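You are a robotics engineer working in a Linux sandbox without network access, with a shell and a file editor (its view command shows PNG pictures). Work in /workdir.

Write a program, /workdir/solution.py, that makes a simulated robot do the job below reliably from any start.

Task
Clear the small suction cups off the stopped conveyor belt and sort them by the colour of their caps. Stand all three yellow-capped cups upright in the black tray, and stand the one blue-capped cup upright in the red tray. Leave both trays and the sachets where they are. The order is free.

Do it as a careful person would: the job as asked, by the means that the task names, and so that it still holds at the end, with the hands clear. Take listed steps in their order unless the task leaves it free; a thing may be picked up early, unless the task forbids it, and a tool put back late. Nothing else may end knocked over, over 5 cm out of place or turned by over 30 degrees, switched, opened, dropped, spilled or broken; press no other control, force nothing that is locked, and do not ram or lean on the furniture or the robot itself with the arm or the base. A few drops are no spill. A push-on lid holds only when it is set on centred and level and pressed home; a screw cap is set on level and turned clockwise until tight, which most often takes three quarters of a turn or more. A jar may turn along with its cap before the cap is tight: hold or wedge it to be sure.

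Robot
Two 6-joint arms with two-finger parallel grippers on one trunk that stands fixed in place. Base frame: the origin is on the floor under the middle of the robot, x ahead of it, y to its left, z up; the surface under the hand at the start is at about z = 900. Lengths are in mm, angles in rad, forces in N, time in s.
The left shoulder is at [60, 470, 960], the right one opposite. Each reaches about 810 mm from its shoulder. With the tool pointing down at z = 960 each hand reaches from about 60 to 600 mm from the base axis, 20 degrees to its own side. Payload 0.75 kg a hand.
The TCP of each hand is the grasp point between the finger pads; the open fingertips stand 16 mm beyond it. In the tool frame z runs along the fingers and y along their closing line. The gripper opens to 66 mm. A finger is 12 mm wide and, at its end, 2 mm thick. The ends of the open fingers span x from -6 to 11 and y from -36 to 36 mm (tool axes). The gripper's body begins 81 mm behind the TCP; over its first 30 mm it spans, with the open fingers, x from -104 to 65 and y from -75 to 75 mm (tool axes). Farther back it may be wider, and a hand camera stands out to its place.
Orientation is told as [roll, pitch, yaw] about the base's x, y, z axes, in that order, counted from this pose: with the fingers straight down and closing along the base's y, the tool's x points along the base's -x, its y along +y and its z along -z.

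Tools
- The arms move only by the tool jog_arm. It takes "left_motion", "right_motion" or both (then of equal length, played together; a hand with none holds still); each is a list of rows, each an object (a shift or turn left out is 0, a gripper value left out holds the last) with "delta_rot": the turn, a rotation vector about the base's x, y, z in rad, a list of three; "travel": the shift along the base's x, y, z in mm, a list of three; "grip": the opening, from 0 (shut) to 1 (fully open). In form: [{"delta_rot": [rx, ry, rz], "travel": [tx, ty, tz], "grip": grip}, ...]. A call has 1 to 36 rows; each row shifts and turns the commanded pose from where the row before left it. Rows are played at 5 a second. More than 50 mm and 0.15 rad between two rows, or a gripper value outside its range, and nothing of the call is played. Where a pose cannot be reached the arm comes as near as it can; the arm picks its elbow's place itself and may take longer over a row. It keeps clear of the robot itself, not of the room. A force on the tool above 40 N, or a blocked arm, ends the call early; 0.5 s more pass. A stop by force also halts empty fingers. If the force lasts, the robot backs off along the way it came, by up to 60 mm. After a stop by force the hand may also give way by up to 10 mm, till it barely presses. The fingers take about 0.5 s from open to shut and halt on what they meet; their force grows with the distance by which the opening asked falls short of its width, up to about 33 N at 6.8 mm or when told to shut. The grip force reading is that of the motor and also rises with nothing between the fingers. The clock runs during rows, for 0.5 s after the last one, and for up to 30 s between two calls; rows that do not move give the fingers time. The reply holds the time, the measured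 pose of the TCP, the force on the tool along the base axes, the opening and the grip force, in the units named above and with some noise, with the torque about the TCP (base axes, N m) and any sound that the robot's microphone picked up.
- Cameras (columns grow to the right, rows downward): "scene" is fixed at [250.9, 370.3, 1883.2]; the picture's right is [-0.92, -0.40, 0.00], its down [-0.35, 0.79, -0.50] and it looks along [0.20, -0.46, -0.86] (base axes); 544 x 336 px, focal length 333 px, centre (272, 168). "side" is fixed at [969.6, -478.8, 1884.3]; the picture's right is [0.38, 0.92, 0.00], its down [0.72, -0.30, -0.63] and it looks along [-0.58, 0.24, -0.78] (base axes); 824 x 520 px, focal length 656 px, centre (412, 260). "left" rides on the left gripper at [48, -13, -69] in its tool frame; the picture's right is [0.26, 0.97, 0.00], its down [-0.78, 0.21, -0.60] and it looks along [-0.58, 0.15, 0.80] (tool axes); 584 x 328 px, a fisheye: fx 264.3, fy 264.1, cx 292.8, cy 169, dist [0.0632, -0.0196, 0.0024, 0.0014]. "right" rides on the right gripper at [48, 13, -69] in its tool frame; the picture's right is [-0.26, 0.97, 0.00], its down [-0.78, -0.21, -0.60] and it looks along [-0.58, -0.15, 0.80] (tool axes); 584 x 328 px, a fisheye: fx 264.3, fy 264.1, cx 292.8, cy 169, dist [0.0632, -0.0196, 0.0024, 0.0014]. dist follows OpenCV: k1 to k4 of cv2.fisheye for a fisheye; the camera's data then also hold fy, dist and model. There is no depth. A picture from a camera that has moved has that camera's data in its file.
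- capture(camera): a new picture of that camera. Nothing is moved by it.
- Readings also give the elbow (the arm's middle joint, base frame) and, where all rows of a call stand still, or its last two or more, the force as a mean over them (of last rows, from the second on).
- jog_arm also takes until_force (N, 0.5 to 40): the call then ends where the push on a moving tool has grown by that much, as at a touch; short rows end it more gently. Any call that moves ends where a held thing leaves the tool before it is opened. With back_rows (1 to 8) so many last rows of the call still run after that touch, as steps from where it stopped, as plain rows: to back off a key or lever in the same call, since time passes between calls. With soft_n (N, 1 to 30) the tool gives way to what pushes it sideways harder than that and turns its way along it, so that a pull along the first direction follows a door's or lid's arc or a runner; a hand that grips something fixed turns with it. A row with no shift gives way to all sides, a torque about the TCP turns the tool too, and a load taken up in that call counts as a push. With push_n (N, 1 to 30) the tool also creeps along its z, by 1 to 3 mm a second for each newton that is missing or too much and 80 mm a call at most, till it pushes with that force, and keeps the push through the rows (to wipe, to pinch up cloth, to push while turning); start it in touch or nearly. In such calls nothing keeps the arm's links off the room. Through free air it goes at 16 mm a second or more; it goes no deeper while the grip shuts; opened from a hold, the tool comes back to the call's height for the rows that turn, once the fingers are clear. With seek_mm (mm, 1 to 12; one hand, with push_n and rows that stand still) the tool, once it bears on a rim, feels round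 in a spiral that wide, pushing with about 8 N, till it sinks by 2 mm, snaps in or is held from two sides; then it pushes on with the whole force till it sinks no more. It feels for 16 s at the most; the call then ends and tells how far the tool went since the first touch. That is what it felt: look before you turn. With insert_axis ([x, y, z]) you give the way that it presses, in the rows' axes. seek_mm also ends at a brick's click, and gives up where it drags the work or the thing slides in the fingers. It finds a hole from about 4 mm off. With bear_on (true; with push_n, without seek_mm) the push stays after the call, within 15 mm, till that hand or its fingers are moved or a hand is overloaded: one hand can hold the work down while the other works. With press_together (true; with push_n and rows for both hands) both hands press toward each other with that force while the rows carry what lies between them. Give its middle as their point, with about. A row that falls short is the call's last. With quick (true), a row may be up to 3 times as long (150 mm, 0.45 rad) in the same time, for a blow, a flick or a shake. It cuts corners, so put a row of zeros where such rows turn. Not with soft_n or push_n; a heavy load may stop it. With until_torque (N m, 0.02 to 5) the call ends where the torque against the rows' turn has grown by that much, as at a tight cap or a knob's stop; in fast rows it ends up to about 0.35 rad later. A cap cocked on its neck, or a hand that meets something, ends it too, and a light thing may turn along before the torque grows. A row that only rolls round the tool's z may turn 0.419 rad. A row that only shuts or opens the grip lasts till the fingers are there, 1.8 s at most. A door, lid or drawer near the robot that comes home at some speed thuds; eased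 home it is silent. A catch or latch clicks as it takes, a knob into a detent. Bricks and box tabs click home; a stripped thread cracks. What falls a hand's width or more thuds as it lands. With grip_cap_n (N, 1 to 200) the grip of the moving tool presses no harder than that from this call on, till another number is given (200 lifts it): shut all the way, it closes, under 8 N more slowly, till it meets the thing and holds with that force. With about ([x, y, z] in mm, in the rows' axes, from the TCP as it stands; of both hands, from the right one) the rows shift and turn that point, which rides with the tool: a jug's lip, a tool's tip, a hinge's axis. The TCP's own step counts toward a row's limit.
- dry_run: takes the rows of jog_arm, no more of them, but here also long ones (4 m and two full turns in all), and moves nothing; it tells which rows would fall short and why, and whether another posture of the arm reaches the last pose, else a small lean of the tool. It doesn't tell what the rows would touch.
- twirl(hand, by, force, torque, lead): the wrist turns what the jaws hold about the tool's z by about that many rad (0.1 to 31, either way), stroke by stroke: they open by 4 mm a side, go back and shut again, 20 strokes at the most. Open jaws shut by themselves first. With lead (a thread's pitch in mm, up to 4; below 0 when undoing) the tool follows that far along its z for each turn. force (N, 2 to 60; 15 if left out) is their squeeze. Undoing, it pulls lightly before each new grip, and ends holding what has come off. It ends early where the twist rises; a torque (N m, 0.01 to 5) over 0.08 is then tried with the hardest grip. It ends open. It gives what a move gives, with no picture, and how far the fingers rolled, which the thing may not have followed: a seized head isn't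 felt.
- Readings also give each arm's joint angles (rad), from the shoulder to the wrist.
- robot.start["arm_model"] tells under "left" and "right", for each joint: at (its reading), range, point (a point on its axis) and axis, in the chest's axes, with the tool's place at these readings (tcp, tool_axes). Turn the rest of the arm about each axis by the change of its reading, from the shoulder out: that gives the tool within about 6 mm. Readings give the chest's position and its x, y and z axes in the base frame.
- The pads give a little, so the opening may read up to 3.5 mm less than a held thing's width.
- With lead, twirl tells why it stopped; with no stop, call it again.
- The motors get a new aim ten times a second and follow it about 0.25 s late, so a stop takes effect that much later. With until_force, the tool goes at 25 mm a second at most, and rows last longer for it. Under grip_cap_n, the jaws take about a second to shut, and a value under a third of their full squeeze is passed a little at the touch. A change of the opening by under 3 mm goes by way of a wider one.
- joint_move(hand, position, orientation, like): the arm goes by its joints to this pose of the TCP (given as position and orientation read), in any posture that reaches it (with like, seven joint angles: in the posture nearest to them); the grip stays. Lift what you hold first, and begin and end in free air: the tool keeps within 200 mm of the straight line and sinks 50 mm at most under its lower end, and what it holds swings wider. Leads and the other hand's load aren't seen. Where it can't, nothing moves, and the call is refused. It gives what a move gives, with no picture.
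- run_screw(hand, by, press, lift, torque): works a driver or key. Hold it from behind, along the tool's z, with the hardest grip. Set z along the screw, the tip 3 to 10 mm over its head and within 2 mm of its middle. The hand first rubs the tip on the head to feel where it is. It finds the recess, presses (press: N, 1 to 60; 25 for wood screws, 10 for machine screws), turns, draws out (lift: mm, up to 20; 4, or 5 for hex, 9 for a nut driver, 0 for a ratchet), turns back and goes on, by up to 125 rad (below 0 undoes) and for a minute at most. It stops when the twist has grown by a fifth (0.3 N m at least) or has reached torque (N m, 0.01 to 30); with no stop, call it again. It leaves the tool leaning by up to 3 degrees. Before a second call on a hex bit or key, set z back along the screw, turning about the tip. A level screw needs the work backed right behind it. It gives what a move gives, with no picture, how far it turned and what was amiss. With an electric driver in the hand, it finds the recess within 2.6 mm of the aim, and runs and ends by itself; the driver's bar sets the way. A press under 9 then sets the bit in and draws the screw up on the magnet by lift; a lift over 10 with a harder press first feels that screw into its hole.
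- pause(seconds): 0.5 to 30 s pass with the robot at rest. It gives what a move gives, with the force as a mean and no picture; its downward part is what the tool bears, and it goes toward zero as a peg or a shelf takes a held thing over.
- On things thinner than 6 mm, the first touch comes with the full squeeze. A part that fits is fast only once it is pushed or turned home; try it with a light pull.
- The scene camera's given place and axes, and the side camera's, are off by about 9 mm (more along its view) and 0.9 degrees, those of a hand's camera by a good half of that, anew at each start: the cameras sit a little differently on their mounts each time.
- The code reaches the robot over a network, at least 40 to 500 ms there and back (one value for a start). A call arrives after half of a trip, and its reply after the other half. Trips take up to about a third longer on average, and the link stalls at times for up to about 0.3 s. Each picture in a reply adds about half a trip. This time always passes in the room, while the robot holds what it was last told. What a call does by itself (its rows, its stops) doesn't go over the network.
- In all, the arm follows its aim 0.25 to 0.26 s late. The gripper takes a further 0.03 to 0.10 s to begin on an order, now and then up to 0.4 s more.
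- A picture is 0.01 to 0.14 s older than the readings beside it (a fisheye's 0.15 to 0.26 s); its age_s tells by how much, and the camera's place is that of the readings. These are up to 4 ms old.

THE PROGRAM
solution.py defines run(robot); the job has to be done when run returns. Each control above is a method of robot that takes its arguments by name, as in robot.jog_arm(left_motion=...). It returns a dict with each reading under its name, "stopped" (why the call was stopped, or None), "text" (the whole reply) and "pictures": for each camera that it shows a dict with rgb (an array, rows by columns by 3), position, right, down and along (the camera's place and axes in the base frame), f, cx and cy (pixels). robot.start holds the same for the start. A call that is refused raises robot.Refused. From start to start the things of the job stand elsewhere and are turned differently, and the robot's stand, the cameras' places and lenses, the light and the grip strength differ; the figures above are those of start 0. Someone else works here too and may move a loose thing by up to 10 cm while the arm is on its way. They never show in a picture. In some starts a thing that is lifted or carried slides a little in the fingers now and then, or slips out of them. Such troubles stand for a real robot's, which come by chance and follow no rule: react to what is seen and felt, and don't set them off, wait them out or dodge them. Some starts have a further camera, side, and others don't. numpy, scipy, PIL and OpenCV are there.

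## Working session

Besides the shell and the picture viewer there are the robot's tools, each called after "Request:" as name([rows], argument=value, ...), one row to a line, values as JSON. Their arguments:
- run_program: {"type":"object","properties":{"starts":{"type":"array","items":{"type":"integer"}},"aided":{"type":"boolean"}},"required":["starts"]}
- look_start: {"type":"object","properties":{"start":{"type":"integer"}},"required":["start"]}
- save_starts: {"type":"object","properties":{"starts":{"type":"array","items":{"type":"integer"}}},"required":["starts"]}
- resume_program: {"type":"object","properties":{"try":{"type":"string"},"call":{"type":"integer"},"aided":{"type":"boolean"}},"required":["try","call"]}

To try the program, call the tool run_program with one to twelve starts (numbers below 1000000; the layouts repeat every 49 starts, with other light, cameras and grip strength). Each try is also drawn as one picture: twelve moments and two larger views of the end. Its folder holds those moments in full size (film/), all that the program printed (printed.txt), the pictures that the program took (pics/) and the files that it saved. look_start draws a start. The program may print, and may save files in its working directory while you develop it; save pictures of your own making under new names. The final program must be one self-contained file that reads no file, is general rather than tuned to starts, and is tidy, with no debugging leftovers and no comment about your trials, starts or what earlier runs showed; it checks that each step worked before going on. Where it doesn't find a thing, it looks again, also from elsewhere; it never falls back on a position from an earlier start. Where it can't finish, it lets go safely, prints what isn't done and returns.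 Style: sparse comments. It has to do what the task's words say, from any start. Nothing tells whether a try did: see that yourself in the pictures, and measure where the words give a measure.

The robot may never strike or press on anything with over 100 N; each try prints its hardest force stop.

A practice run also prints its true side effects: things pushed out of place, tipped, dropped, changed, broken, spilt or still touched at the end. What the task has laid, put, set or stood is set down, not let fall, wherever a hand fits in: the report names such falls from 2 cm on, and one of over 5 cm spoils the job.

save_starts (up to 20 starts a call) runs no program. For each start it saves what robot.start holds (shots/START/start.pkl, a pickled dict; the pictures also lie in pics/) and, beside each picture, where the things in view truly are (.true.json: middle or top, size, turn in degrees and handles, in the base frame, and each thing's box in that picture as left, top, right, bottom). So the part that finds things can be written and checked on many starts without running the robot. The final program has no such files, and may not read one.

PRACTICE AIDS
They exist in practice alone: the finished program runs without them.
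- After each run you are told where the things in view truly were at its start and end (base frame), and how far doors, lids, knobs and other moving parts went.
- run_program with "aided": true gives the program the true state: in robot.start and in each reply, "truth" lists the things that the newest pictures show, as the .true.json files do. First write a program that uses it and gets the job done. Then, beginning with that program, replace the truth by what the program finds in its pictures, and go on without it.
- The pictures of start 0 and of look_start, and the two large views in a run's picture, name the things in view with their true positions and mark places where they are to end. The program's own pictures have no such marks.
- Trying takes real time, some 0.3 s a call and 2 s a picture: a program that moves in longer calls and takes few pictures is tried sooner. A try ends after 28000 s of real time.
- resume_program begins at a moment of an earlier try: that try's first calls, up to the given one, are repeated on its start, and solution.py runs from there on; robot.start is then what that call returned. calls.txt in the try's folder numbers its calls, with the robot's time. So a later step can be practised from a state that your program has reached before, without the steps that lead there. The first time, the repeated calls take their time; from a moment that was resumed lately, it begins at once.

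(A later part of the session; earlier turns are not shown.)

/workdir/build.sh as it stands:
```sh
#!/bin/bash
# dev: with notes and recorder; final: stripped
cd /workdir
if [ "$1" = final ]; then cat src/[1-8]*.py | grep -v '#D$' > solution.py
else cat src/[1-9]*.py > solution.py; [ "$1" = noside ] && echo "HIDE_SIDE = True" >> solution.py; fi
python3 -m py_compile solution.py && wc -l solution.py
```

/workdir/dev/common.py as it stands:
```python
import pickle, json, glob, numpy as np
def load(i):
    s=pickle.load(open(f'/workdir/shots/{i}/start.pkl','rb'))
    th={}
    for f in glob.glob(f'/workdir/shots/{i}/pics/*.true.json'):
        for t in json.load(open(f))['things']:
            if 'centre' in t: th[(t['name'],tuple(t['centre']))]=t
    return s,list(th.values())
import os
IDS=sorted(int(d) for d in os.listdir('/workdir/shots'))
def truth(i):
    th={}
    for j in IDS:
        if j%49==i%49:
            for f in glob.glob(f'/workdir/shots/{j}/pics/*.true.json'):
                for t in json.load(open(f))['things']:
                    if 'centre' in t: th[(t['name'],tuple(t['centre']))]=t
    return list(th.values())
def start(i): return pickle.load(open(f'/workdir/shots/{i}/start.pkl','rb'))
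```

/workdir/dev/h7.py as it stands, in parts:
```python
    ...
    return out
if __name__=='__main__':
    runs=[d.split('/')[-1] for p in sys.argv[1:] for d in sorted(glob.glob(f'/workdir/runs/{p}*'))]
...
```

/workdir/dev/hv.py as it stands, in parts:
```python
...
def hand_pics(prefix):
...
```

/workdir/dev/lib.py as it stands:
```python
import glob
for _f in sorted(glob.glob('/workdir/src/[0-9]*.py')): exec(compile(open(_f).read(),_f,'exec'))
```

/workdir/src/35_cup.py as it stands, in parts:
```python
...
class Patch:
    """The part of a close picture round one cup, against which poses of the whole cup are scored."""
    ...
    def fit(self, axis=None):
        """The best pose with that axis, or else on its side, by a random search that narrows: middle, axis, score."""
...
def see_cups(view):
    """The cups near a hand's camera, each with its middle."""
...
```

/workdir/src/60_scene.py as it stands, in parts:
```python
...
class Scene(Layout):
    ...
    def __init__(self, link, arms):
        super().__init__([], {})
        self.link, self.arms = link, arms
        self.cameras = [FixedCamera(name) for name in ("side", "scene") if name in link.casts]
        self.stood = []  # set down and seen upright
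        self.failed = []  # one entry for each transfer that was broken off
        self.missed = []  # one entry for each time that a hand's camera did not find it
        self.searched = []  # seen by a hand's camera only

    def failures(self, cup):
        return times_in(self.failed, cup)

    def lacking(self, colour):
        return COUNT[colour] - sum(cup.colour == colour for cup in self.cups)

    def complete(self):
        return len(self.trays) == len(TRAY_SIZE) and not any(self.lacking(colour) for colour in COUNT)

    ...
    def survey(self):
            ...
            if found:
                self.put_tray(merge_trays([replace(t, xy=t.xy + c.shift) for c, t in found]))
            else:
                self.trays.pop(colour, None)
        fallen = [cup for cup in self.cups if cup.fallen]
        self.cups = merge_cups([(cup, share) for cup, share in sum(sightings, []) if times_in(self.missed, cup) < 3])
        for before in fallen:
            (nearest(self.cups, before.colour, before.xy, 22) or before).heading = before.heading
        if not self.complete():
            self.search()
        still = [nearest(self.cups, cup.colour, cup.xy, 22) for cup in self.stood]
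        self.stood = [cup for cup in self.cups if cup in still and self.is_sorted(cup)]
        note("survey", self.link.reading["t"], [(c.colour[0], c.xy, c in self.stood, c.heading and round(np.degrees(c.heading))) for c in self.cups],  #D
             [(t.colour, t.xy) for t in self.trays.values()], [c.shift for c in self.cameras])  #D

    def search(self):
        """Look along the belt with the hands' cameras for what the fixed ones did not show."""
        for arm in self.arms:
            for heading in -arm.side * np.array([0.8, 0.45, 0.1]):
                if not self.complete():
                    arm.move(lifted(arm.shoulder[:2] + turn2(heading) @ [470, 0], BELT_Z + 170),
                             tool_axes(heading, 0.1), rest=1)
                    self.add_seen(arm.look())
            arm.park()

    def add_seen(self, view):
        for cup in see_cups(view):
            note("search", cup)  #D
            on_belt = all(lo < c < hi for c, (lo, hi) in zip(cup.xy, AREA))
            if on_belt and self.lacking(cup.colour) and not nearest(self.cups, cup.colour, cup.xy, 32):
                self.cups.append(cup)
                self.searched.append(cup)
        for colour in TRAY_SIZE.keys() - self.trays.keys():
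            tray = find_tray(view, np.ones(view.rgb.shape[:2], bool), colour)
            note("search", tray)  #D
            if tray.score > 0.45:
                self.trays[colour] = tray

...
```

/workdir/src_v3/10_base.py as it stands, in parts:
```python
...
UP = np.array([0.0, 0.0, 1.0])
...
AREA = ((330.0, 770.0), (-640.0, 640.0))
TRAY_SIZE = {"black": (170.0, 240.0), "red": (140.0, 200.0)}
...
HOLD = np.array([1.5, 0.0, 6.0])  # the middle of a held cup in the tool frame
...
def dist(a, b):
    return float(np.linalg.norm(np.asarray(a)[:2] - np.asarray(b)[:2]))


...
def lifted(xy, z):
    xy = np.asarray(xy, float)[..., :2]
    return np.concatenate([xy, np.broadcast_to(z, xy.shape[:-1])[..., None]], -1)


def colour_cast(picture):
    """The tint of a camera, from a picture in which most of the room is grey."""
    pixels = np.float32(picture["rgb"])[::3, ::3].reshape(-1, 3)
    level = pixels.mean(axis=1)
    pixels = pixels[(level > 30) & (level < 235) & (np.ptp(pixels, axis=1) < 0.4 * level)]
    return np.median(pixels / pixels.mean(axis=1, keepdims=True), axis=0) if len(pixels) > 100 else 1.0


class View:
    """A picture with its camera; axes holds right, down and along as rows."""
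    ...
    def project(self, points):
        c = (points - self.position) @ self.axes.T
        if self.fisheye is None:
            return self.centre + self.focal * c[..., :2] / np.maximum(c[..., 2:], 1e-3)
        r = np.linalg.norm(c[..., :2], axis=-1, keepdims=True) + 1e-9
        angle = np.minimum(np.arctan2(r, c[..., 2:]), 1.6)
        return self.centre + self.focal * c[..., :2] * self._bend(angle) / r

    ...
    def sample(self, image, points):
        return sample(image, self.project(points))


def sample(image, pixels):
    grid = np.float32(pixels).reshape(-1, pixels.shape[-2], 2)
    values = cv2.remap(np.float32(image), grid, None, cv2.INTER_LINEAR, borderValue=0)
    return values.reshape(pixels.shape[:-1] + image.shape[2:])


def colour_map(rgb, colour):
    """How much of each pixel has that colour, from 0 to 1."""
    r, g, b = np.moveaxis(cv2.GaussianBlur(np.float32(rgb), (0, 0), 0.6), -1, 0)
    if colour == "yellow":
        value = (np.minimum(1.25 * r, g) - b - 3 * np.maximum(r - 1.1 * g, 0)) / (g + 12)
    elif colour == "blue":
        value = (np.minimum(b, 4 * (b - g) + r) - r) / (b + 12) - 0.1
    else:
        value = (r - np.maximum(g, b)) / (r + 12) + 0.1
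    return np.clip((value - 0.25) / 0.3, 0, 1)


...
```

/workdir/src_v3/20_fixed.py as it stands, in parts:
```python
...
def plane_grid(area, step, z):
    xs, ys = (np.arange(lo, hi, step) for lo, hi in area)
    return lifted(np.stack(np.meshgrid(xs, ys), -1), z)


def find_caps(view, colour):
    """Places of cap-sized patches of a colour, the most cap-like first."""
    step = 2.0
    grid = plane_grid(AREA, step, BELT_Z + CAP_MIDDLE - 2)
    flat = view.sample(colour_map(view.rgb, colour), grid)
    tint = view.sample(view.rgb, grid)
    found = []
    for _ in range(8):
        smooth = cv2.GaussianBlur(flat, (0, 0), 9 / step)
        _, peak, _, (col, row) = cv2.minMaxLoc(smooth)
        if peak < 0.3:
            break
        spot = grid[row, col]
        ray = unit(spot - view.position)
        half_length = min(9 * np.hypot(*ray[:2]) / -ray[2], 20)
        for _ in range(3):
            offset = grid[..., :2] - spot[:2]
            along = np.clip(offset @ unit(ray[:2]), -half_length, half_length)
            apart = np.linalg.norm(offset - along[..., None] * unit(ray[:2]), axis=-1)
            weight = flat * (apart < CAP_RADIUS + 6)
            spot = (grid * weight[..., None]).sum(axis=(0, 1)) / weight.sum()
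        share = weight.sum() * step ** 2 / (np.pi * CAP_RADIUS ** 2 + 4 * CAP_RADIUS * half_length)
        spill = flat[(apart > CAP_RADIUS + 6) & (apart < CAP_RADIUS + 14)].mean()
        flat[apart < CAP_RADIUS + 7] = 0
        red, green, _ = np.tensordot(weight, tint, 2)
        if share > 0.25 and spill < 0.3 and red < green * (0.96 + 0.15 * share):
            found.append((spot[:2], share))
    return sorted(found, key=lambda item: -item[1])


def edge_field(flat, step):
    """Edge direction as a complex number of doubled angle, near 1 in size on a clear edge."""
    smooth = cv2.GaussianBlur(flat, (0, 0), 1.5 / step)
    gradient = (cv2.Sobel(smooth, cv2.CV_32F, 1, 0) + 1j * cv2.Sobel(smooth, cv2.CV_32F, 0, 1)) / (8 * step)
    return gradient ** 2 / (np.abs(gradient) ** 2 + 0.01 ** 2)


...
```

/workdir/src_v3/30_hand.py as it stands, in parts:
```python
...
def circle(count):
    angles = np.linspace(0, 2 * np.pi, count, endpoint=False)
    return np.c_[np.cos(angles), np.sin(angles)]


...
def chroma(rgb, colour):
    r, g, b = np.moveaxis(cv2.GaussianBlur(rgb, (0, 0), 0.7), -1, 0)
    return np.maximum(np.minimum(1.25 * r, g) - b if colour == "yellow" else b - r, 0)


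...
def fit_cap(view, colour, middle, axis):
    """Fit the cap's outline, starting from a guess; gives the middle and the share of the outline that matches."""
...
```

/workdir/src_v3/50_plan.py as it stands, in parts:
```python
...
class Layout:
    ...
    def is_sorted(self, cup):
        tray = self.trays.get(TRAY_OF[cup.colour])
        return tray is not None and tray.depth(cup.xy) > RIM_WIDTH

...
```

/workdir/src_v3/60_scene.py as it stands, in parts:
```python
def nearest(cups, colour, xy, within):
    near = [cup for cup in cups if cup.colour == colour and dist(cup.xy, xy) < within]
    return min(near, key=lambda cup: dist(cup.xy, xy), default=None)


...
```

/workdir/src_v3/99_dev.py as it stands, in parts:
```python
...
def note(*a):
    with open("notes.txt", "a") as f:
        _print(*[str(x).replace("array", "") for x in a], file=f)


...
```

```bash
cd /workdir/dev && cat > f7.py <<'E'
from lib import *
import pickle,sys,builtins
print=builtins.print
L=pickle.load(open('/workdir/runs/015_start301/log.pkl','rb'))
cast=colour_cast(dict(rgb=cv2.imdecode(L[0][2]['pictures']['scene']['rgb'],1)))
ks=[k for k,(n,kw,r) in enumerate(L) if n=='capture' and kw['camera']=='scene']
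k=ks[4]; p=dict(L[k][2]['pictures']['scene']); p['rgb']=cv2.imdecode(p['rgb'],1); v=View(p,cast)
u=v.project(np.array([563,265,920.])).astype(int); print(u,cast)
m=colour_map(v.rgb,'blue')
np.set_printoptions(precision=2,linewidth=200,suppress=True)
print(m[u[1]-7:u[1]+8,u[0]-7:u[0]+8]); print(np.int32(v.rgb[u[1]-1,u[0]-7:u[0]+8]).T)
big=cv2.resize(p['rgb'],None,fx=2,fy=2,interpolation=cv2.INTER_NEAREST)
crop=cv2.resize(p['rgb'][u[1]-42:u[1]+42,u[0]-30:u[0]+30],None,fx=8,fy=8,interpolation=cv2.INTER_NEAREST)
cv2.imwrite('/workdir/pics/f7.png',np.hstack([big,crop])[...,::-1])
E
python3 -W ignore f7.py
```

```text
[283 250] [1. 1. 1.]
[[0.   0.   0.   0.   0.   0.   0.   0.   0.   0.   0.   0.   0.   0.   0.  ]
 [0.   0.   0.   0.   0.   0.   0.   0.   0.   0.   0.   0.   0.   0.   0.  ]
 [0.   0.   0.   0.   0.   0.   0.   0.   0.   0.   0.   0.   0.   0.   0.  ]
 [0.   0.   0.   0.   0.   0.   0.14 0.   0.   0.   0.   0.   0.   0.   0.  ]
 [0.   0.   0.   0.   0.   0.28 0.21 0.   0.   0.   0.   0.03 0.25 0.   0.  ]
 [0.   0.   0.   0.   0.11 0.47 0.17 0.   0.   0.   0.   0.09 0.5  0.2  0.  ]
 [0.   0.   0.   0.   0.31 0.55 0.18 0.   0.   0.   0.   0.25 0.67 0.42 0.  ]
 [0.   0.   0.   0.   0.38 0.62 0.35 0.   0.   0.   0.05 0.51 0.78 0.45 0.  ]
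 [0.   0.   0.   0.   0.31 0.63 0.54 0.34 0.24 0.35 0.6  0.81 0.87 0.38 0.  ]
 [0.   0.   0.   0.   0.09 0.58 0.65 0.63 0.61 0.68 0.82 0.94 0.82 0.12 0.  ]
 [0.   0.   0.   0.   0.   0.4  0.63 0.69 0.71 0.76 0.83 0.86 0.54 0.   0.  ]
 [0.   0.   0.   0.   0.   0.   0.42 0.64 0.71 0.72 0.71 0.52 0.   0.   0.  ]
 [0.   0.   0.   0.   0.   0.   0.   0.01 0.16 0.17 0.02 0.   0.   0.   0.  ]
 [0.   0.   0.   0.   0.   0.   0.   0.   0.   0.   0.   0.   0.   0.   0.  ]
 [0.   0.   0.   0.   0.   0.   0.   0.   0.   0.   0.   0.   0.   0.   0.  ]]
[[198 196 231 168  94  87 114 130 128 129 115  92  69  84 117]
 [ 80 102 179 159 120 124 140 140 129 130 122 116 109 106  93]
 [ 78 102 191 207 200 205 195 164 136 135 144 167 188 188 150]]
```

View /workdir/pics/f7.png

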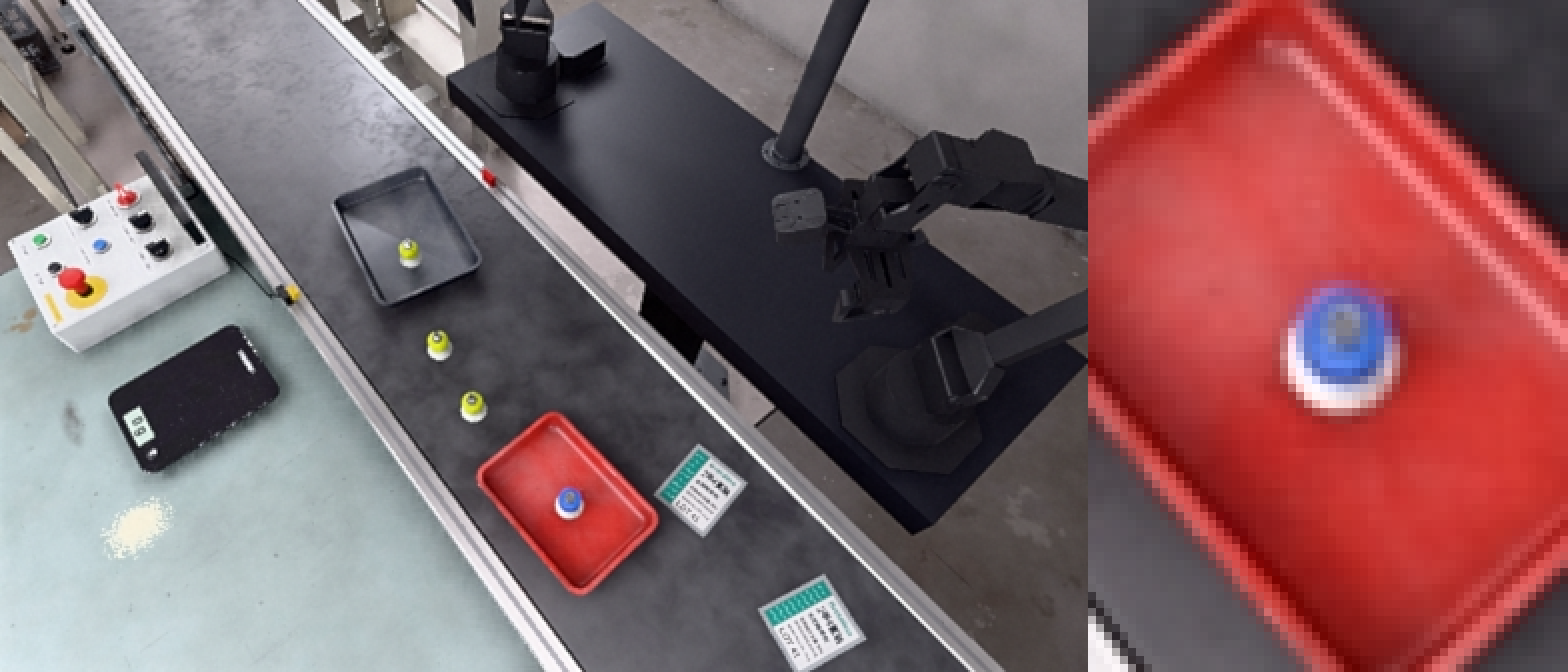

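```bash
cd /workdir/dev && cat > f8.py <<'E'
"""shares of true and false caps in the fixed cameras"""
from lib import *
import lib,pickle,sys,glob,builtins,os
from common import IDS,start,truth
print=builtins.print
def pics():
    for i in IDS:
        s=start(i)
        for cam in('scene','side'):
            p=s['pictures'][cam]; yield (f's{i}',cam,p,colour_cast(p),[t for t in truth(i) if 'cup' in t['name']],False)
    for d in sorted(glob.glob('/workdir/runs/01[0-5]*')):
        try: L=pickle.load(open(d+'/log.pkl','rb'))
        except Exception: continue
        last=L[0][2]; n=0
        for k,(name,kw,r) in enumerate(L):
            if name=='jog_arm': last=r
            if name=='capture' and kw['camera'] in('scene','side') and min(last['left_width'],last['right_width'])>60 and n<16:
                cam=kw['camera']; p=dict(r['pictures'][cam]); p['rgb']=cv2.imdecode(p['rgb'],1); n+=1
                yield (d[-12:]+f':{k}',cam,p,colour_cast(dict(rgb=cv2.imdecode(L[0][2]['pictures'][cam]['rgb'],1))),[t for t in r.get('truth',[]) if 'cup' in t['name'] and 'centre' in t],True)
if not os.path.exists('/tmp/fixedpics.pkl'): pickle.dump(list(pics()),open('/tmp/fixedpics.pkl','wb'))
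P=pickle.load(open('/tmp/fixedpics.pkl','rb'))
src=open('/workdir/src/20_fixed.py').read()
f=src[src.index('def find_caps'):src.index('def edge_field')].replace('peak < 0.3','peak < 0.08').replace('peak < 0.15','peak < 0.08').replace('share > 0.25','share > 0.04').replace('share > 0.12','share > 0.04')
exec(f,lib.__dict__)
old=lib.colour_map
def variant(off):
    def cm(rgb,colour):
        if colour!='blue': return old(rgb,colour)
        r, g, b = np.moveaxis(cv2.GaussianBlur(np.float32(rgb), (0, 0), 0.6), -1, 0)
        if off=='g': value=(np.minimum(b-g, 0.6*(b-r)+0.12*b))/(b+12)*1.55
        else: value=(np.minimum(b, 4 * (b - g) + r) - r) / (b + 12) - off
        return np.clip((value - 0.25) / 0.3, 0, 1)
    return cm
def one(a):
    col,off=a; lib.colour_map=variant(off); T=[];F=[]
    for name,cam,p,cast,cups,parked in P:
        if not parked and len(cups)<4 or parked and len(cups)<4: continue
        v=View(p,cast); found=lib.find_caps(v,col); cs=[t for t in cups if col in t['name']]
        used=set()
        for t in cs:
            m=[(dist(xy,t['centre']),i) for i,(xy,s) in enumerate(found) if dist(xy,t['centre'])<45 and i not in used]
            if m: used.add(min(m)[1])
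            T.append((found[min(m)[1]][1] if m else 0,cam,parked,t['centre'][2]>922.5,t['tilt']>30,name))
        F.append((max([s for i,(xy,s) in enumerate(found) if i not in used],default=0),cam,name,[np.round(xy) for i,(xy,s) in enumerate(found) if i not in used][:1]))
    out=f'{col} {off}\n'
    for cam in('scene','side'):
        for lab,sel in(('start',lambda t:not t[2]),('belt',lambda t:t[2] and not t[3] and not t[4]),('tray',lambda t:t[2] and t[3]),('fallen',lambda t:t[4])):
            x=[t[0] for t in T if t[1]==cam and sel(t)]
            out+=f'  {cam} {lab} {len(x)} {np.round(np.percentile(x,[0,1,5,20,50]),2).tolist()}\n'
        x=sorted([f for f in F if f[1]==cam],key=lambda f:-f[0])
        out+=f'  {cam} false >.12: {sum(f[0]>.12 for f in x)}/{len(x)} {[(round(float(f[0]),2),f[2],f[3][0].tolist()) for f in x[:4] if f[3]]}\n'
    return out
if __name__=='__main__':
    from multiprocessing import Pool
    for o in Pool(2).map(one,[('yellow',0),('blue',0.1),('blue',0.0),('blue','g')],1): print(o)
E
time python3 -W ignore f8.py
```

```text
yellow 0
  scene start 240 [0.0, 0.58, 0.68, 0.81, 0.9]
  scene belt 518 [0.66, 0.68, 0.73, 0.81, 0.89]
  scene tray 376 [0.0, 0.64, 0.7, 0.76, 0.83]
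  scene fallen 15 [0.42, 0.42, 0.42, 0.42, 0.71]
  scene false >.12: 3/383 [(1.05, 's111', [430.0, -25.0]), (0.83, '015_start303:168', [406.0, -244.0]), (0.19, 's20', [704.0, -164.0])]
  side start 240 [0.66, 0.68, 0.75, 0.8, 0.86]
  side belt 381 [0.57, 0.63, 0.7, 0.77, 0.87]
  side tray 243 [0.46, 0.69, 0.71, 0.76, 0.82]
  side fallen 15 [0.19, 0.23, 0.42, 0.54, 0.64]
  side false >.12: 9/293 [(0.26, 's/010_start2:131', [728.0, -368.0]), (0.26, 's/010_start2:15', [727.0, -366.0]), (0.25, 's/010_start2:3', [727.0, -364.0]), (0.25, 's/010_start2:164', [728.0, -369.0])]

blue 0.1
  scene start 80 [0.07, 0.28, 0.46, 0.59, 0.69]
  scene belt 105 [0.46, 0.47, 0.5, 0.61, 0.68]
  scene tray 169 [0.23, 0.24, 0.25, 0.38, 0.44]
  scene fallen 29 [0.14, 0.14, 0.14, 0.17, 0.44]
  scene false >.12: 16/383 [(0.29, '012_start243:75', [440.0, -119.0]), (0.29, '012_start243:39', [438.0, -119.0]), (0.29, 's111', [549.0, -117.0]), (0.29, '012_start243:110', [435.0, -119.0])]
  side start 80 [0.56, 0.58, 0.62, 0.65, 0.71]
  side belt 75 [0.37, 0.53, 0.6, 0.65, 0.71]
  side tray 109 [0.23, 0.23, 0.37, 0.47, 0.51]
  side fallen 29 [0.36, 0.37, 0.42, 0.46, 0.54]
  side false >.12: 40/293 [(0.29, 's4', [608.0, -136.0]), (0.29, 's/010_start4:3', [607.0, -127.0]), (0.29, 's/010_start4:36', [606.0, -123.0]), (0.24, 's/010_start4:68', [597.0, -83.0])]

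blue 0.0
  scene start 80 [0.1, 0.48, 0.64, 0.76, 0.84]
  scene belt 105 [0.62, 0.63, 0.7, 0.77, 0.84]
  scene tray 169 [0.41, 0.42, 0.44, 0.49, 0.55]
  scene fallen 29 [0.34, 0.34, 0.34, 0.37, 0.64]
  scene false >.12: 49/383 [(0.59, 's111', [550.0, -115.0]), (0.52, '012_start243:147', [435.0, -118.0]), (0.52, '012_start243:39', [438.0, -119.0]), (0.52, '012_start243:183', [434.0, -118.0])]
  side start 80 [0.7, 0.71, 0.73, 0.78, 0.81]
  side belt 75 [0.63, 0.7, 0.74, 0.77, 0.81]
  side tray 109 [0.45, 0.45, 0.53, 0.57, 0.62]
  side fallen 29 [0.46, 0.47, 0.5, 0.66, 0.72]
  side false >.12: 97/293 [(0.58, 's/010_start4:3', [606.0, -126.0]), (0.58, 's/010_start4:36', [606.0, -123.0]), (0.57, 's4', [608.0, -134.0]), (0.53, 's/010_start4:101', [595.0, -72.0])]

blue g
  scene start 80 [0.0, 0.49, 0.68, 0.77, 0.85]
  scene belt 105 [0.61, 0.63, 0.72, 0.79, 0.87]
  scene tray 169 [0.56, 0.56, 0.56, 0.6, 0.64]
  scene fallen 29 [0.47, 0.47, 0.47, 0.48, 0.65]
  scene false >.12: 73/383 [(1.0, 's111', [631.0, -167.0]), (0.74, '012_start243:110', [474.0, -114.0]), (0.73, '012_start243:4', [488.0, -114.0]), (0.7, '012_start243:183', [512.0, -115.0])]
  side start 80 [0.71, 0.73, 0.74, 0.78, 0.83]
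  side belt 75 [0.67, 0.7, 0.72, 0.78, 0.83]
  side tray 109 [0.59, 0.59, 0.63, 0.65, 0.69]
  side fallen 29 [0.46, 0.48, 0.53, 0.69, 0.74]
  side false >.12: 118/293 [(0.71, 's31', [565.0, 9.0]), (0.64, 's32', [685.0, -262.0]), (0.61, 's59', [489.0, -54.0]), (0.54, 's43', [534.0, -116.0])]

real	3m1.192s
user	4m40.360s
sys	0m3.931s
```

```bash
cd /workdir/dev && cat > f9.py <<'E'
from f8 import *
lib.colour_map=variant(0.0)
rows=[]
for name,cam,p,cast,cups,parked in P[::2]+P[1::6]:
    if len(cups)<4: continue
    v=View(p,cast); t=[t for t in cups if 'blue' in t['name']][0]
    m=lib.colour_map(v.rgb,'blue'); blur=cv2.GaussianBlur(v.rgb,(0,0),0.6)
    for xy,s in lib.find_caps(v,'blue'):
        g=plane_grid([(c-16,c+16) for c in xy],2.0,919.); w=v.sample(m,g)**2; c=np.tensordot(w,v.sample(blur,g),2)/w.sum()
        ring=lifted(xy+circle(24)*36,919.)[None]; bg=np.median(v.sample(blur,ring)[0],axis=0)
        rows.append((dist(xy,t['centre'])<55,s,*c,*bg,t['centre'][2]>922.5))
R=np.array(rows,float); np.set_printoptions(precision=2,suppress=True,linewidth=200)
for lab,S in(('true belt',R[(R[:,0]==1)&(R[:,8]==0)]),('true tray',R[(R[:,0]==1)&(R[:,8]==1)]),('false',R[(R[:,0]==0)&(R[:,1]>.12)])):
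    r,g,b,R_,G_,B_=S[:,2:8].T
    print(lab,len(S))
    for n,x in(('share',S[:,1]),('b',b),('b-r',b-r),('b-g',b-g),('(b-r)-bg',b-r-(B_-R_)),('(b-g)-bg',b-g-(B_-G_))): print('   ',n,np.percentile(x,[0,1,5,50,95,99,100]))
E
python3 -W ignore f9.py
```

```text
true belt 261
    share [0.1  0.37 0.64 0.82 0.94 1.01 1.05]
    b [105.26 122.45 144.22 182.27 222.23 227.26 238.08]
    b-r [ 77.16  81.1  101.42 134.74 156.28 161.93 170.1 ]
    b-g [ 33.64  51.86  58.12  79.09  91.47  98.69 102.1 ]
    (b-r)-bg [ 77.92  86.84 100.67 135.18 158.31 164.74 170.16]
    (b-g)-bg [ 42.75  51.15  57.63  77.55  91.11  98.65 102.29]
true tray 190
    share [0.42 0.42 0.45 0.58 0.66 0.71 0.71]
    b [110.71 110.83 136.8  189.95 225.69 236.42 236.55]
    b-r [ 76.67  76.79  95.57 126.57 149.4  150.16 150.32]
    b-g [ 53.34  53.72  67.17  84.37  97.63 100.83 101.09]
    (b-r)-bg [179.13 182.28 192.34 269.14 312.8  334.9  335.25]
    (b-g)-bg [ 53.84  54.17  68.    92.17 106.55 112.84 113.2 ]
false 352
    share [0.12 0.12 0.13 0.22 0.42 0.52 0.59]
    b [ 9.52 10.25 13.41 22.56 36.24 44.15 53.4 ]
    b-r [ 7.6   8.49  9.45 13.88 18.26 20.11 27.84]
    b-g [ 4.6   5.03  6.65  9.57 13.06 14.42 17.89]
    (b-r)-bg [-1.67 -1.08 -0.54  9.57 17.77 44.72 55.95]
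    (b-g)-bg [-1.28 -0.85 -0.28  5.05 11.76 40.42 54.12]
```

```bash
cd /workdir && python3 - <<'E'
p='/workdir/src/10_base.py'; s=open(p).read()
s=s.replace("value = (np.minimum(b, 4 * (b - g) + r) - r) / (b + 12) - 0.1","value = 1.85 * (b - g - 0.3 * np.maximum(r - b, 0)) / (b + 60)")
open(p,'w').write(s)
p='/workdir/dev/f8.py'; s=open(p).read()
s=s.replace("if colour!='blue': return","if colour!='blue' or off is None: return").replace("[('yellow',0),('blue',0.1),('blue',0.0),('blue','g')]","[('blue',None)]")
open(p,'w').write(s)
E
cd dev && cat > h9.py <<'E'
"""blue cups in hand pictures: old against new colour map"""
from hv import *
import lib,sys
from multiprocessing import Pool
new=lib.colour_map
def old(rgb,colour):
    r, g, b = np.moveaxis(cv2.GaussianBlur(np.float32(rgb), (0, 0), 0.6), -1, 0)
    return np.clip(((np.minimum(b, 4 * (b - g) + r) - r) / (b + 12) - 0.35) / 0.3, 0, 1)
def one(run):
    out=[]
    for e in hand_pics(run):
        cs=[t for t in e['cups'] if 'blue' in t['name']]
        if not cs or cs[0]['tilt']>20 or min(e['cups'],key=lambda t:np.linalg.norm(t['centre']-e['pos'])) is not cs[0]: continue
        c=np.array(cs[0]['centre']); v=e['view']
        if np.linalg.norm(c-e['pos'])>180: continue
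        lib.colour_map=new; m,match=fit_cap(v,'blue',c,UP)
        if match<0.5: continue
        r=[run,e['k'],e['width']]
        for f in(old,new):
            lib.colour_map=f; P=lib.Patch(v,'blue',m); mm,_,s=P.fit(UP); r+=[s,P.fit()[2] if e['width']>38 else 0,np.linalg.norm(mm-m)]
        out.append(r)
    return out
if __name__=='__main__':
    runs=[d.split('/')[-1] for p in sys.argv[1:] for d in sorted(glob.glob(f'/workdir/runs/{p}*')) if not d.endswith('301')]
    R=sum(Pool(2).map(one,runs,1),[]); A=np.array([r[2:] for r in R]); np.set_printoptions(precision=2)
    for lab,sel in(('hover',A[:,0]>60),('near',(A[:,0]>45)&(A[:,0]<60)),('stood',(A[:,0]>38)&(A[:,0]<45)),('held',A[:,0]<38)):
        for n,o in(('old',1),('new',4)):
            S=A[sel]; print(lab,len(S),n,'stand',np.percentile(S[:,o],[0,5,50]),'margin',np.percentile(S[:,o]-S[:,o+1],[0,5,50]),'err',np.percentile(S[:,o+2],[50,95,100]))
E
python3 -W ignore f8.py; time python3 -W ignore h9.py 010 012 015
```

```text
blue None
  scene start 80 [0.0, 0.45, 0.63, 0.71, 0.76]
  scene belt 105 [0.56, 0.58, 0.62, 0.71, 0.79]
  scene tray 169 [0.58, 0.59, 0.65, 0.68, 0.7]
  scene fallen 29 [0.39, 0.39, 0.39, 0.4, 0.57]
  scene false >.12: 0/383 [(0.09, 's20', [470.0, -47.0]), (0.07, '012_start243:147', [505.0, -118.0])]
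  side start 80 [0.66, 0.68, 0.69, 0.73, 0.77]
  side belt 75 [0.63, 0.66, 0.69, 0.74, 0.76]
  side tray 109 [0.61, 0.61, 0.65, 0.7, 0.73]
  side fallen 29 [0.42, 0.44, 0.47, 0.65, 0.66]
  side false >.12: 0/293 [(0.1, '/010_start29:184', [558.0, -136.0]), (0.09, '/010_start29:101', [559.0, -136.0]), (0.09, '/010_start29:119', [559.0, -136.0]), (0.09, '/010_start29:151', [560.0, -136.0])]

hover 47 old stand [0.83 0.89 1.16] margin [0.   0.14 0.3 ] err [ 3.28 13.22 58.84]
hover 47 new stand [1.04 1.05 1.19] margin [0.13 0.16 0.36] err [ 2.99  8.31 13.72]
near 141 old stand [0.88 1.01 1.18] margin [0.04 0.11 0.26] err [0.98 3.66 8.31]
near 141 new stand [0.92 1.01 1.21] margin [0.04 0.14 0.29] err [1.1  3.82 9.63]
stood 37 old stand [0.7  0.8  1.01] margin [-0.01  0.01  0.15] err [ 4.9  37.9  54.34]
stood 37 new stand [0.97 1.04 1.2 ] margin [0.05 0.15 0.28] err [ 5.13  8.72 10.05]
held 98 old stand [0.78 0.84 1.04] margin [0.78 0.84 1.04] err [ 1.47  4.99 18.36]
held 98 new stand [0.8  0.92 1.06] margin [0.8  0.92 1.06] err [ 1.53  5.47 23.41]
real	1m43.308s
user	3m13.214s
sys	0m9.238s
```

```bash
cd /workdir && python3 - <<'E'
q='/workdir/src/60_scene.py'; t=open(q).read()
old=t[t.index("        if not self.complete():\n            self.search()"):t.index('        note("survey"')]
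new='''        self.searched = []
        if not self.complete():
            self.search()
        self.confirm_stood()
'''
t=t.replace(old,new)
t=t.replace('''    def search(self):''','''    def confirm_stood(self):
        """A cup counts as stood for as long as it is seen in its tray where it was set."""
        before, self.stood = self.stood, []
        for cup in before:
            now = nearest(self.cups, cup.colour, cup.xy, 22) or nearest(self.searched, cup.colour, cup.xy, 45)
            if now and now not in self.stood and self.is_sorted(now) and not now.fallen:
                self.stood.append(now)
            elif self.is_sorted(cup):
                self.failed.append(cup)

    def search(self):''')
old=t[t.index("    def add_seen("):t.index("        for colour in TRAY_SIZE.keys() - self.trays.keys()")]
new='''    def add_seen(self, view):
        seen = [cup for cup in see_cups(view) if all(lo < c < hi for c, (lo, hi) in zip(cup.xy, AREA))]
        known = [nearest(seen, cup.colour, cup.xy, 45) for cup in self.cups]
        for cup in seen:
            note("search", cup)  #D
            if cup not in known and self.lacking(cup.colour):
                self.cups.append(cup)
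                self.searched.append(cup)
'''
t=t.replace(old,new)
open(q,'w').write(t)
E
cd dev && cat > h10.py <<'E'
"""blue outline fit: b-r against b-g"""
from hv import *
import lib,sys
from multiprocessing import Pool
old=lib.chroma
def new(rgb,colour):
    r,g,b=np.moveaxis(cv2.GaussianBlur(rgb,(0,0),0.7),-1,0)
    return np.maximum(1.6*(b-g),0)
def one(run):
    out=[]
    for e in hand_pics(run):
        cs=[t for t in e['cups'] if 'blue' in t['name']]
        if not cs or cs[0]['tilt']>20 or min(e['cups'],key=lambda t:np.linalg.norm(t['centre']-e['pos'])) is not cs[0]: continue
        c=np.array(cs[0]['centre']); v=e['view']
        if np.linalg.norm(c-e['pos'])>180: continue
        g=e['pos']+e['axes']@HOLD if e['width']<38 else c
        g=lib.Patch(v,'blue',g).fit(UP)[0]
        r=[run,e['k'],e['width'],c[2]]
        for f in(old,new):
            lib.chroma=f; m,match=lib.fit_cap(v,'blue',g,UP); r+=[match,*((m-c)@e['axes'])]
        out.append(r)
    return out
if __name__=='__main__':
    runs=[d.split('/')[-1] for p in sys.argv[1:] for d in sorted(glob.glob(f'/workdir/runs/{p}*')) if not d.endswith('301')]
    R=sum(Pool(2).map(one,runs,1),[]); A=np.array([r[2:] for r in R]); np.set_printoptions(precision=2)
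    w,z=A[:,0],A[:,1]
    for lab,sel in(('hover',w>60),('near',(w>45)&(w<60)),('stood',(w>38)&(w<45)),('held high',(w<38)&(z>950)),('held low',(w<38)&(z<950))):
        S=A[sel]; print(lab,len(S),'match old',np.percentile(S[:,2],[0,5,50]),'new',np.percentile(S[:,6],[0,5,50]),'err old',np.median(S[:,3:6],axis=0),'new',np.median(S[:,7:10],axis=0))
E
python3 -W ignore h10.py 010 012 015
```

```text
hover 59 match old [0.  0.  0.9] new [0.  0.  0.9] err old [ 2.14  1.17 -1.38] new [ 2.87  1.42 -1.74]
near 144 match old [0.   0.75 0.85] new [0.   0.79 0.85] err old [ 3.03  0.43 -0.76] new [ 3.26  0.34 -1.04]
stood 37 match old [0.63 0.68 0.75] new [0.82 0.85 0.88] err old [0.19 0.83 4.92] new [ 2.53  0.29 -0.83]
held high 82 match old [0.5  0.53 0.63] new [0.52 0.55 0.63] err old [2.54 0.74 0.95] new [2.81 0.5  0.32]
held low 25 match old [0.38 0.45 0.52] new [0.52 0.54 0.62] err old [1.   0.96 2.85] new [2.19 0.69 0.6 ]
```

```bash
cd /workdir && python3 - <<'E'
p='/workdir/src/30_hand.py'; s=open(p).read()
s=s.replace('if colour == "yellow" else b - r, 0)','if colour == "yellow" else 1.6 * (b - g), 0)')
open(p,'w').write(s)
E
./build.sh dev && cat dev/knock.py >> solution.py && rm -rf src_v3 && cp -r src src_v3
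```

```text
1290 solution.py
```

Request:
run_program(starts=[251,252,259,260,261,262], aided=true)

```text
start 251: the program ran to its end; ended at 399 s after 308 calls; force stops 0; side effects: none; picture: runs/016_start251/film.png
truly, at the start (base frame, mm): yellow-capped suction cup middle [540.0, -74.0, 921.0], turned -170.0 degrees; black parts tray top [500.0, -200.0, 904.0], turned 90.0 degrees; yellow-capped suction cup middle [483.0, -32.0, 921.0], turned -170.0 degrees; yellow-capped suction cup middle [592.0, 14.0, 921.0], turned -171.0 degrees; blue-capped suction cup middle [494.0, 74.0, 921.0], turned -168.0 degrees; red hold tray top [482.0, 213.0, 904.0], turned 98.0 degrees; black parts tray middle [500.0, -200.0, 914.0], turned 90.0 degrees; red hold tray middle [482.0, 213.0, 914.0], turned 98.0 degrees; weed killer sachet middle [420.0, 370.0, 903.0], turned -172.0 degrees
truly, at the end (base frame, mm): yellow-capped suction cup middle [445.0, -204.0, 925.0], turned 79.0 degrees; black parts tray top [500.0, -200.0, 904.0], turned 90.0 degrees; yellow-capped suction cup middle [549.0, -205.0, 925.0], turned 172.0 degrees; yellow-capped suction cup middle [499.0, -203.0, 925.0], turned 136.0 degrees; blue-capped suction cup middle [482.0, 209.0, 925.0], turned 112.0 degrees; red hold tray top [482.0, 213.0, 904.0], turned 98.0 degrees; weed killer sachet middle [420.0, 370.0, 903.0], turned -172.0 degrees; red hold tray middle [482.0, 213.0, 914.0], turned 98.0 degrees; black parts tray middle [500.0, -200.0, 914.0], turned 90.0 degrees; weed killer sachet middle [435.0, 570.0, 903.0], turned 166.0 degrees
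truly, parts that move: belt direction switch turns from 0 (shut) to 60 (open) degrees: 0 at the start, 0 to 0 on the way, 0 at the end; belt speed switch turns from 0 (shut) to 60 (open) degrees: 0 at the start, 0 to 0 on the way, 0 at the end
toppled: [([449.0, -64.0, 915.0], 97), ([520.0, 14.0, 915.0], 97)]
Looking again: the blue cup lies on its side.
Looking again: the yellow cup lies on its side.
Done: 3 of 3 yellow-capped cups seen standing in the black tray.
Done: 1 of 1 blue-capped cups seen standing in the red tray.

start 252: the program ran to its end; ended at 308 s after 261 calls; force stops 0; side effects: none; picture: runs/016_start252/film.png
truly, at the start (base frame, mm): yellow-capped suction cup middle [570.0, -24.0, 921.0], turned 2.0 degrees; black parts tray top [498.0, -228.0, 904.0], turned -10.0 degrees; yellow-capped suction cup middle [512.0, 15.0, 921.0], turned 174.0 degrees; yellow-capped suction cup middle [588.0, 88.0, 921.0], turned 3.0 degrees; blue-capped suction cup middle [481.0, 129.0, 921.0], turned -8.0 degrees; red hold tray top [572.0, 272.0, 904.0], turned 3.0 degrees; weed killer sachet middle [420.0, 370.0, 903.0], turned -172.0 degrees; black parts tray middle [498.0, -228.0, 914.0], turned -10.0 degrees; red hold tray middle [572.0, 272.0, 914.0], turned 3.0 degrees
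truly, at the end (base frame, mm): yellow-capped suction cup middle [492.0, -264.0, 925.0], turned -13.0 degrees; black parts tray top [498.0, -228.0, 904.0], turned -10.0 degrees; yellow-capped suction cup middle [508.0, -177.0, 925.0], turned 159.0 degrees; yellow-capped suction cup middle [521.0, -233.0, 925.0], turned 127.0 degrees; blue-capped suction cup middle [578.0, 277.0, 925.0], turned 95.0 degrees; red hold tray top [572.0, 272.0, 904.0], turned 3.0 degrees; weed killer sachet middle [420.0, 370.0, 903.0], turned -172.0 degrees; black parts tray middle [498.0, -228.0, 914.0], turned -10.0 degrees; weed killer sachet middle [435.0, 570.0, 903.0], turned 166.0 degrees; red hold tray middle [572.0, 272.0, 914.0], turned 3.0 degrees
truly, parts that move: belt direction switch turns from 0 (shut) to 60 (open) degrees: 0 at the start, 0 to 0 on the way, 0 at the end; belt speed switch turns from 0 (shut) to 60 (open) degrees: 0 at the start, 0 to 0 on the way, 0 at the end
toppled: [([588.0, 133.0, 915.0], 97)]
Looking again: the blue cup lies on its side.
Done: 3 of 3 yellow-capped cups seen standing in the black tray.
Done: 1 of 1 blue-capped cups seen standing in the red tray.

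start 259: the program ran to its end; ended at 711 s after 445 calls; force stops 0; side effects: none; picture: runs/016_start259/film.png
truly, at the start (base frame, mm): yellow-capped suction cup middle [583.0, 36.0, 921.0], turned 23.0 degrees; black parts tray top [526.0, -108.0, 904.0], turned -99.0 degrees; yellow-capped suction cup middle [488.0, 95.0, 921.0], turned 28.0 degrees; yellow-capped suction cup middle [621.0, 227.0, 921.0], turned 113.0 degrees; blue-capped suction cup middle [550.0, 137.0, 921.0], turned 36.0 degrees; red hold tray top [500.0, 360.0, 904.0], turned 90.0 degrees; black parts tray middle [526.0, -108.0, 914.0], turned -99.0 degrees; red hold tray middle [500.0, 360.0, 914.0], turned 90.0 degrees; weed killer sachet middle [420.0, 470.0, 903.0], turned -172.0 degrees
truly, at the end (base frame, mm): yellow-capped suction cup middle [469.0, -99.0, 925.0], turned 80.0 degrees; black parts tray top [528.0, -108.0, 904.0], turned -99.0 degrees; yellow-capped suction cup middle [517.0, -105.0, 925.0], turned -87.0 degrees; yellow-capped suction cup middle [578.0, -118.0, 925.0], turned 113.0 degrees; blue-capped suction cup middle [503.0, 355.0, 925.0], turned -19.0 degrees; red hold tray top [500.0, 360.0, 904.0], turned 90.0 degrees; weed killer sachet middle [420.0, 470.0, 903.0], turned -172.0 degrees; red hold tray middle [500.0, 360.0, 914.0], turned 90.0 degrees; black parts tray middle [528.0, -108.0, 914.0], turned -99.0 degrees
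truly, parts that move: check scale tare button slides from 0 (shut) to 2 (open) mm: -0 at the start, -0 to -0 on the way, -0 at the end; belt direction switch turns from 0 (shut) to 60 (open) degrees: 0 at the start, 0 to 0 on the way, 0 at the end; emergency stop slides from 0 (shut) to 8 (open) mm: 0 at the start, 0 to 0 on the way, 0 at the end
toppled: [([535.0, 194.0, 915.0], 97)]
Looking again: the yellow cup met something.
Looking again: the yellow cup met something.
Looking again: the yellow cup met something.
Looking again: the yellow cup lies on its side.
Done: 3 of 3 yellow-capped cups seen standing in the black tray.
Done: 1 of 1 blue-capped cups seen standing in the red tray.

start 260: the program ran to its end; ended at 364 s after 226 calls; force stops 0; side effects: none; picture: runs/016_start260/film.png
truly, at the start (base frame, mm): yellow-capped suction cup middle [530.0, -131.0, 921.0], turned 106.0 degrees; black parts tray top [500.0, -250.0, 904.0], turned 90.0 degrees; yellow-capped suction cup middle [491.0, -39.0, 921.0], turned -125.0 degrees; yellow-capped suction cup middle [588.0, 71.0, 921.0], turned -166.0 degrees; blue-capped suction cup middle [504.0, 88.0, 921.0], turned 121.0 degrees; red hold tray top [500.0, 210.0, 904.0], turned 90.0 degrees; black parts tray middle [500.0, -250.0, 914.0], turned 90.0 degrees; red hold tray middle [500.0, 210.0, 914.0], turned 90.0 degrees; weed killer sachet middle [420.0, 320.0, 903.0], turned -172.0 degrees
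truly, at the end (base frame, mm): yellow-capped suction cup middle [550.0, -251.0, 925.0], turned -121.0 degrees; black parts tray top [501.0, -250.0, 904.0], turned 90.0 degrees; yellow-capped suction cup middle [442.0, -251.0, 925.0], turned -158.0 degrees; yellow-capped suction cup middle [498.0, -252.0, 925.0], turned 86.0 degrees; blue-capped suction cup middle [501.0, 206.0, 925.0], turned -63.0 degrees; red hold tray top [500.0, 210.0, 904.0], turned 90.0 degrees; weed killer sachet middle [420.0, 320.0, 903.0], turned -172.0 degrees; black parts tray middle [501.0, -250.0, 914.0], turned 90.0 degrees; weed killer sachet middle [435.0, 520.0, 903.0], turned 166.0 degrees; red hold tray middle [500.0, 210.0, 914.0], turned 90.0 degrees
truly, parts that move: belt direction switch turns from 0 (shut) to 60 (open) degrees: 0 at the start, 0 to 0 on the way, 0 at the end; belt speed switch turns from 0 (shut) to 60 (open) degrees: 0 at the start, 0 to 0 on the way, 0 at the end
toppled: []
Looking again: the yellow cup has moved.
Done: 3 of 3 yellow-capped cups seen standing in the black tray.
Done: 1 of 1 blue-capped cups seen standing in the red tray.

start 261: the program ran to its end; ended at 564 s after 329 calls; force stops 0; side effects: yellow-capped suction cup was let fall 5 cm into its place; picture: runs/016_start261/film.png
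truly, at the start (base frame, mm): yellow-capped suction cup middle [553.0, -83.0, 921.0], turned -167.0 degrees; black parts tray top [489.0, -275.0, 904.0], turned -19.0 degrees; yellow-capped suction cup middle [482.0, -64.0, 921.0], turned -145.0 degrees; yellow-capped suction cup middle [582.0, 83.0, 921.0], turned -81.0 degrees; blue-capped suction cup middle [522.0, 22.0, 921.0], turned -131.0 degrees; red hold tray top [500.0, 210.0, 904.0], turned 90.0 degrees; red hold tray middle [500.0, 210.0, 914.0], turned 90.0 degrees; weed killer sachet middle [420.0, 320.0, 903.0], turned -172.0 degrees; conveyor belt middle [505.0, -906.0, 871.0], slid to 0.0 (shut 0.0, open 4.0)
truly, at the end (base frame, mm): yellow-capped suction cup middle [507.0, -221.0, 925.0], turned 137.0 degrees; black parts tray top [490.0, -274.0, 904.0], turned -19.0 degrees; yellow-capped suction cup middle [492.0, -274.0, 925.0], turned -165.0 degrees; yellow-capped suction cup middle [476.0, -323.0, 925.0], turned -127.0 degrees; blue-capped suction cup middle [499.0, 205.0, 925.0], turned 153.0 degrees; red hold tray top [500.0, 210.0, 904.0], turned 90.0 degrees; weed killer sachet middle [420.0, 320.0, 903.0], turned -172.0 degrees; black parts tray middle [490.0, -274.0, 914.0], turned -19.0 degrees; weed killer sachet middle [435.0, 520.0, 903.0], turned 166.0 degrees; red hold tray middle [500.0, 210.0, 914.0], turned 90.0 degrees
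truly, parts that move: conveyor belt slides from 0 (shut) to 4 (open) mm: 0 at the start, 0 to 0 on the way, 0 at the end; belt direction switch turns from 0 (shut) to 60 (open) degrees: 0 at the start, 0 to 0 on the way, 0 at the end; belt speed switch turns from 0 (shut) to 60 (open) degrees: 0 at the start, 0 to 0 on the way, 0 at the end
toppled: [([493.0, -183.0, 919.0], 97), ([532.0, 65.0, 915.0], 97)]
Looking again: the blue cup lies on its side.
Looking again: the yellow cup lies on its side.
Looking again: the fingers did not get hold of the blue cup.
Looking again: the fingers did not get hold of the blue cup.
Done: 3 of 3 yellow-capped cups seen standing in the black tray.
Done: 1 of 1 blue-capped cups seen standing in the red tray.

start 262: the program ran to its end; ended at 302 s after 210 calls; force stops 0; side effects: none; picture: runs/016_start262/film.png
truly, at the start (base frame, mm): yellow-capped suction cup middle [550.0, -50.0, 921.0], turned 0.0 degrees; black parts tray top [495.0, -228.0, 904.0], turned 139.0 degrees; yellow-capped suction cup middle [473.0, -24.0, 921.0], turned -172.0 degrees; yellow-capped suction cup middle [566.0, 132.0, 921.0], turned 137.0 degrees; blue-capped suction cup middle [535.0, 41.0, 921.0], turned 150.0 degrees; red hold tray top [600.0, 307.0, 905.0], turned -23.0 degrees; black parts tray middle [495.0, -228.0, 914.0], turned 139.0 degrees; weed killer sachet middle [420.0, 370.0, 903.0], turned -172.0 degrees
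truly, at the end (base frame, mm): yellow-capped suction cup middle [498.0, -225.0, 925.0], turned -6.0 degrees; black parts tray top [495.0, -228.0, 904.0], turned 139.0 degrees; yellow-capped suction cup middle [531.0, -184.0, 925.0], turned -173.0 degrees; yellow-capped suction cup middle [461.0, -265.0, 925.0], turned 103.0 degrees; blue-capped suction cup middle [599.0, 311.0, 927.0], turned 40.0 degrees; red hold tray top [600.0, 307.0, 905.0], turned -23.0 degrees; weed killer sachet middle [420.0, 370.0, 903.0], turned -172.0 degrees; black parts tray middle [495.0, -228.0, 914.0], turned 139.0 degrees; weed killer sachet middle [435.0, 570.0, 903.0], turned 166.0 degrees; red hold tray middle [600.0, 307.0, 915.0], turned -23.0 degrees
truly, parts that move: belt direction switch turns from 0 (shut) to 60 (open) degrees: 0 at the start, 0 to 0 on the way, 0 at the end; check scale tare button slides from 0 (shut) to 2 (open) mm: -0 at the start, -0 to -0 on the way, -0 at the end
knock the yellow cup has moved
toppled: []
Done: 3 of 3 yellow-capped cups seen standing in the black tray.
Done: 1 of 1 blue-capped cups seen standing in the red tray.
```

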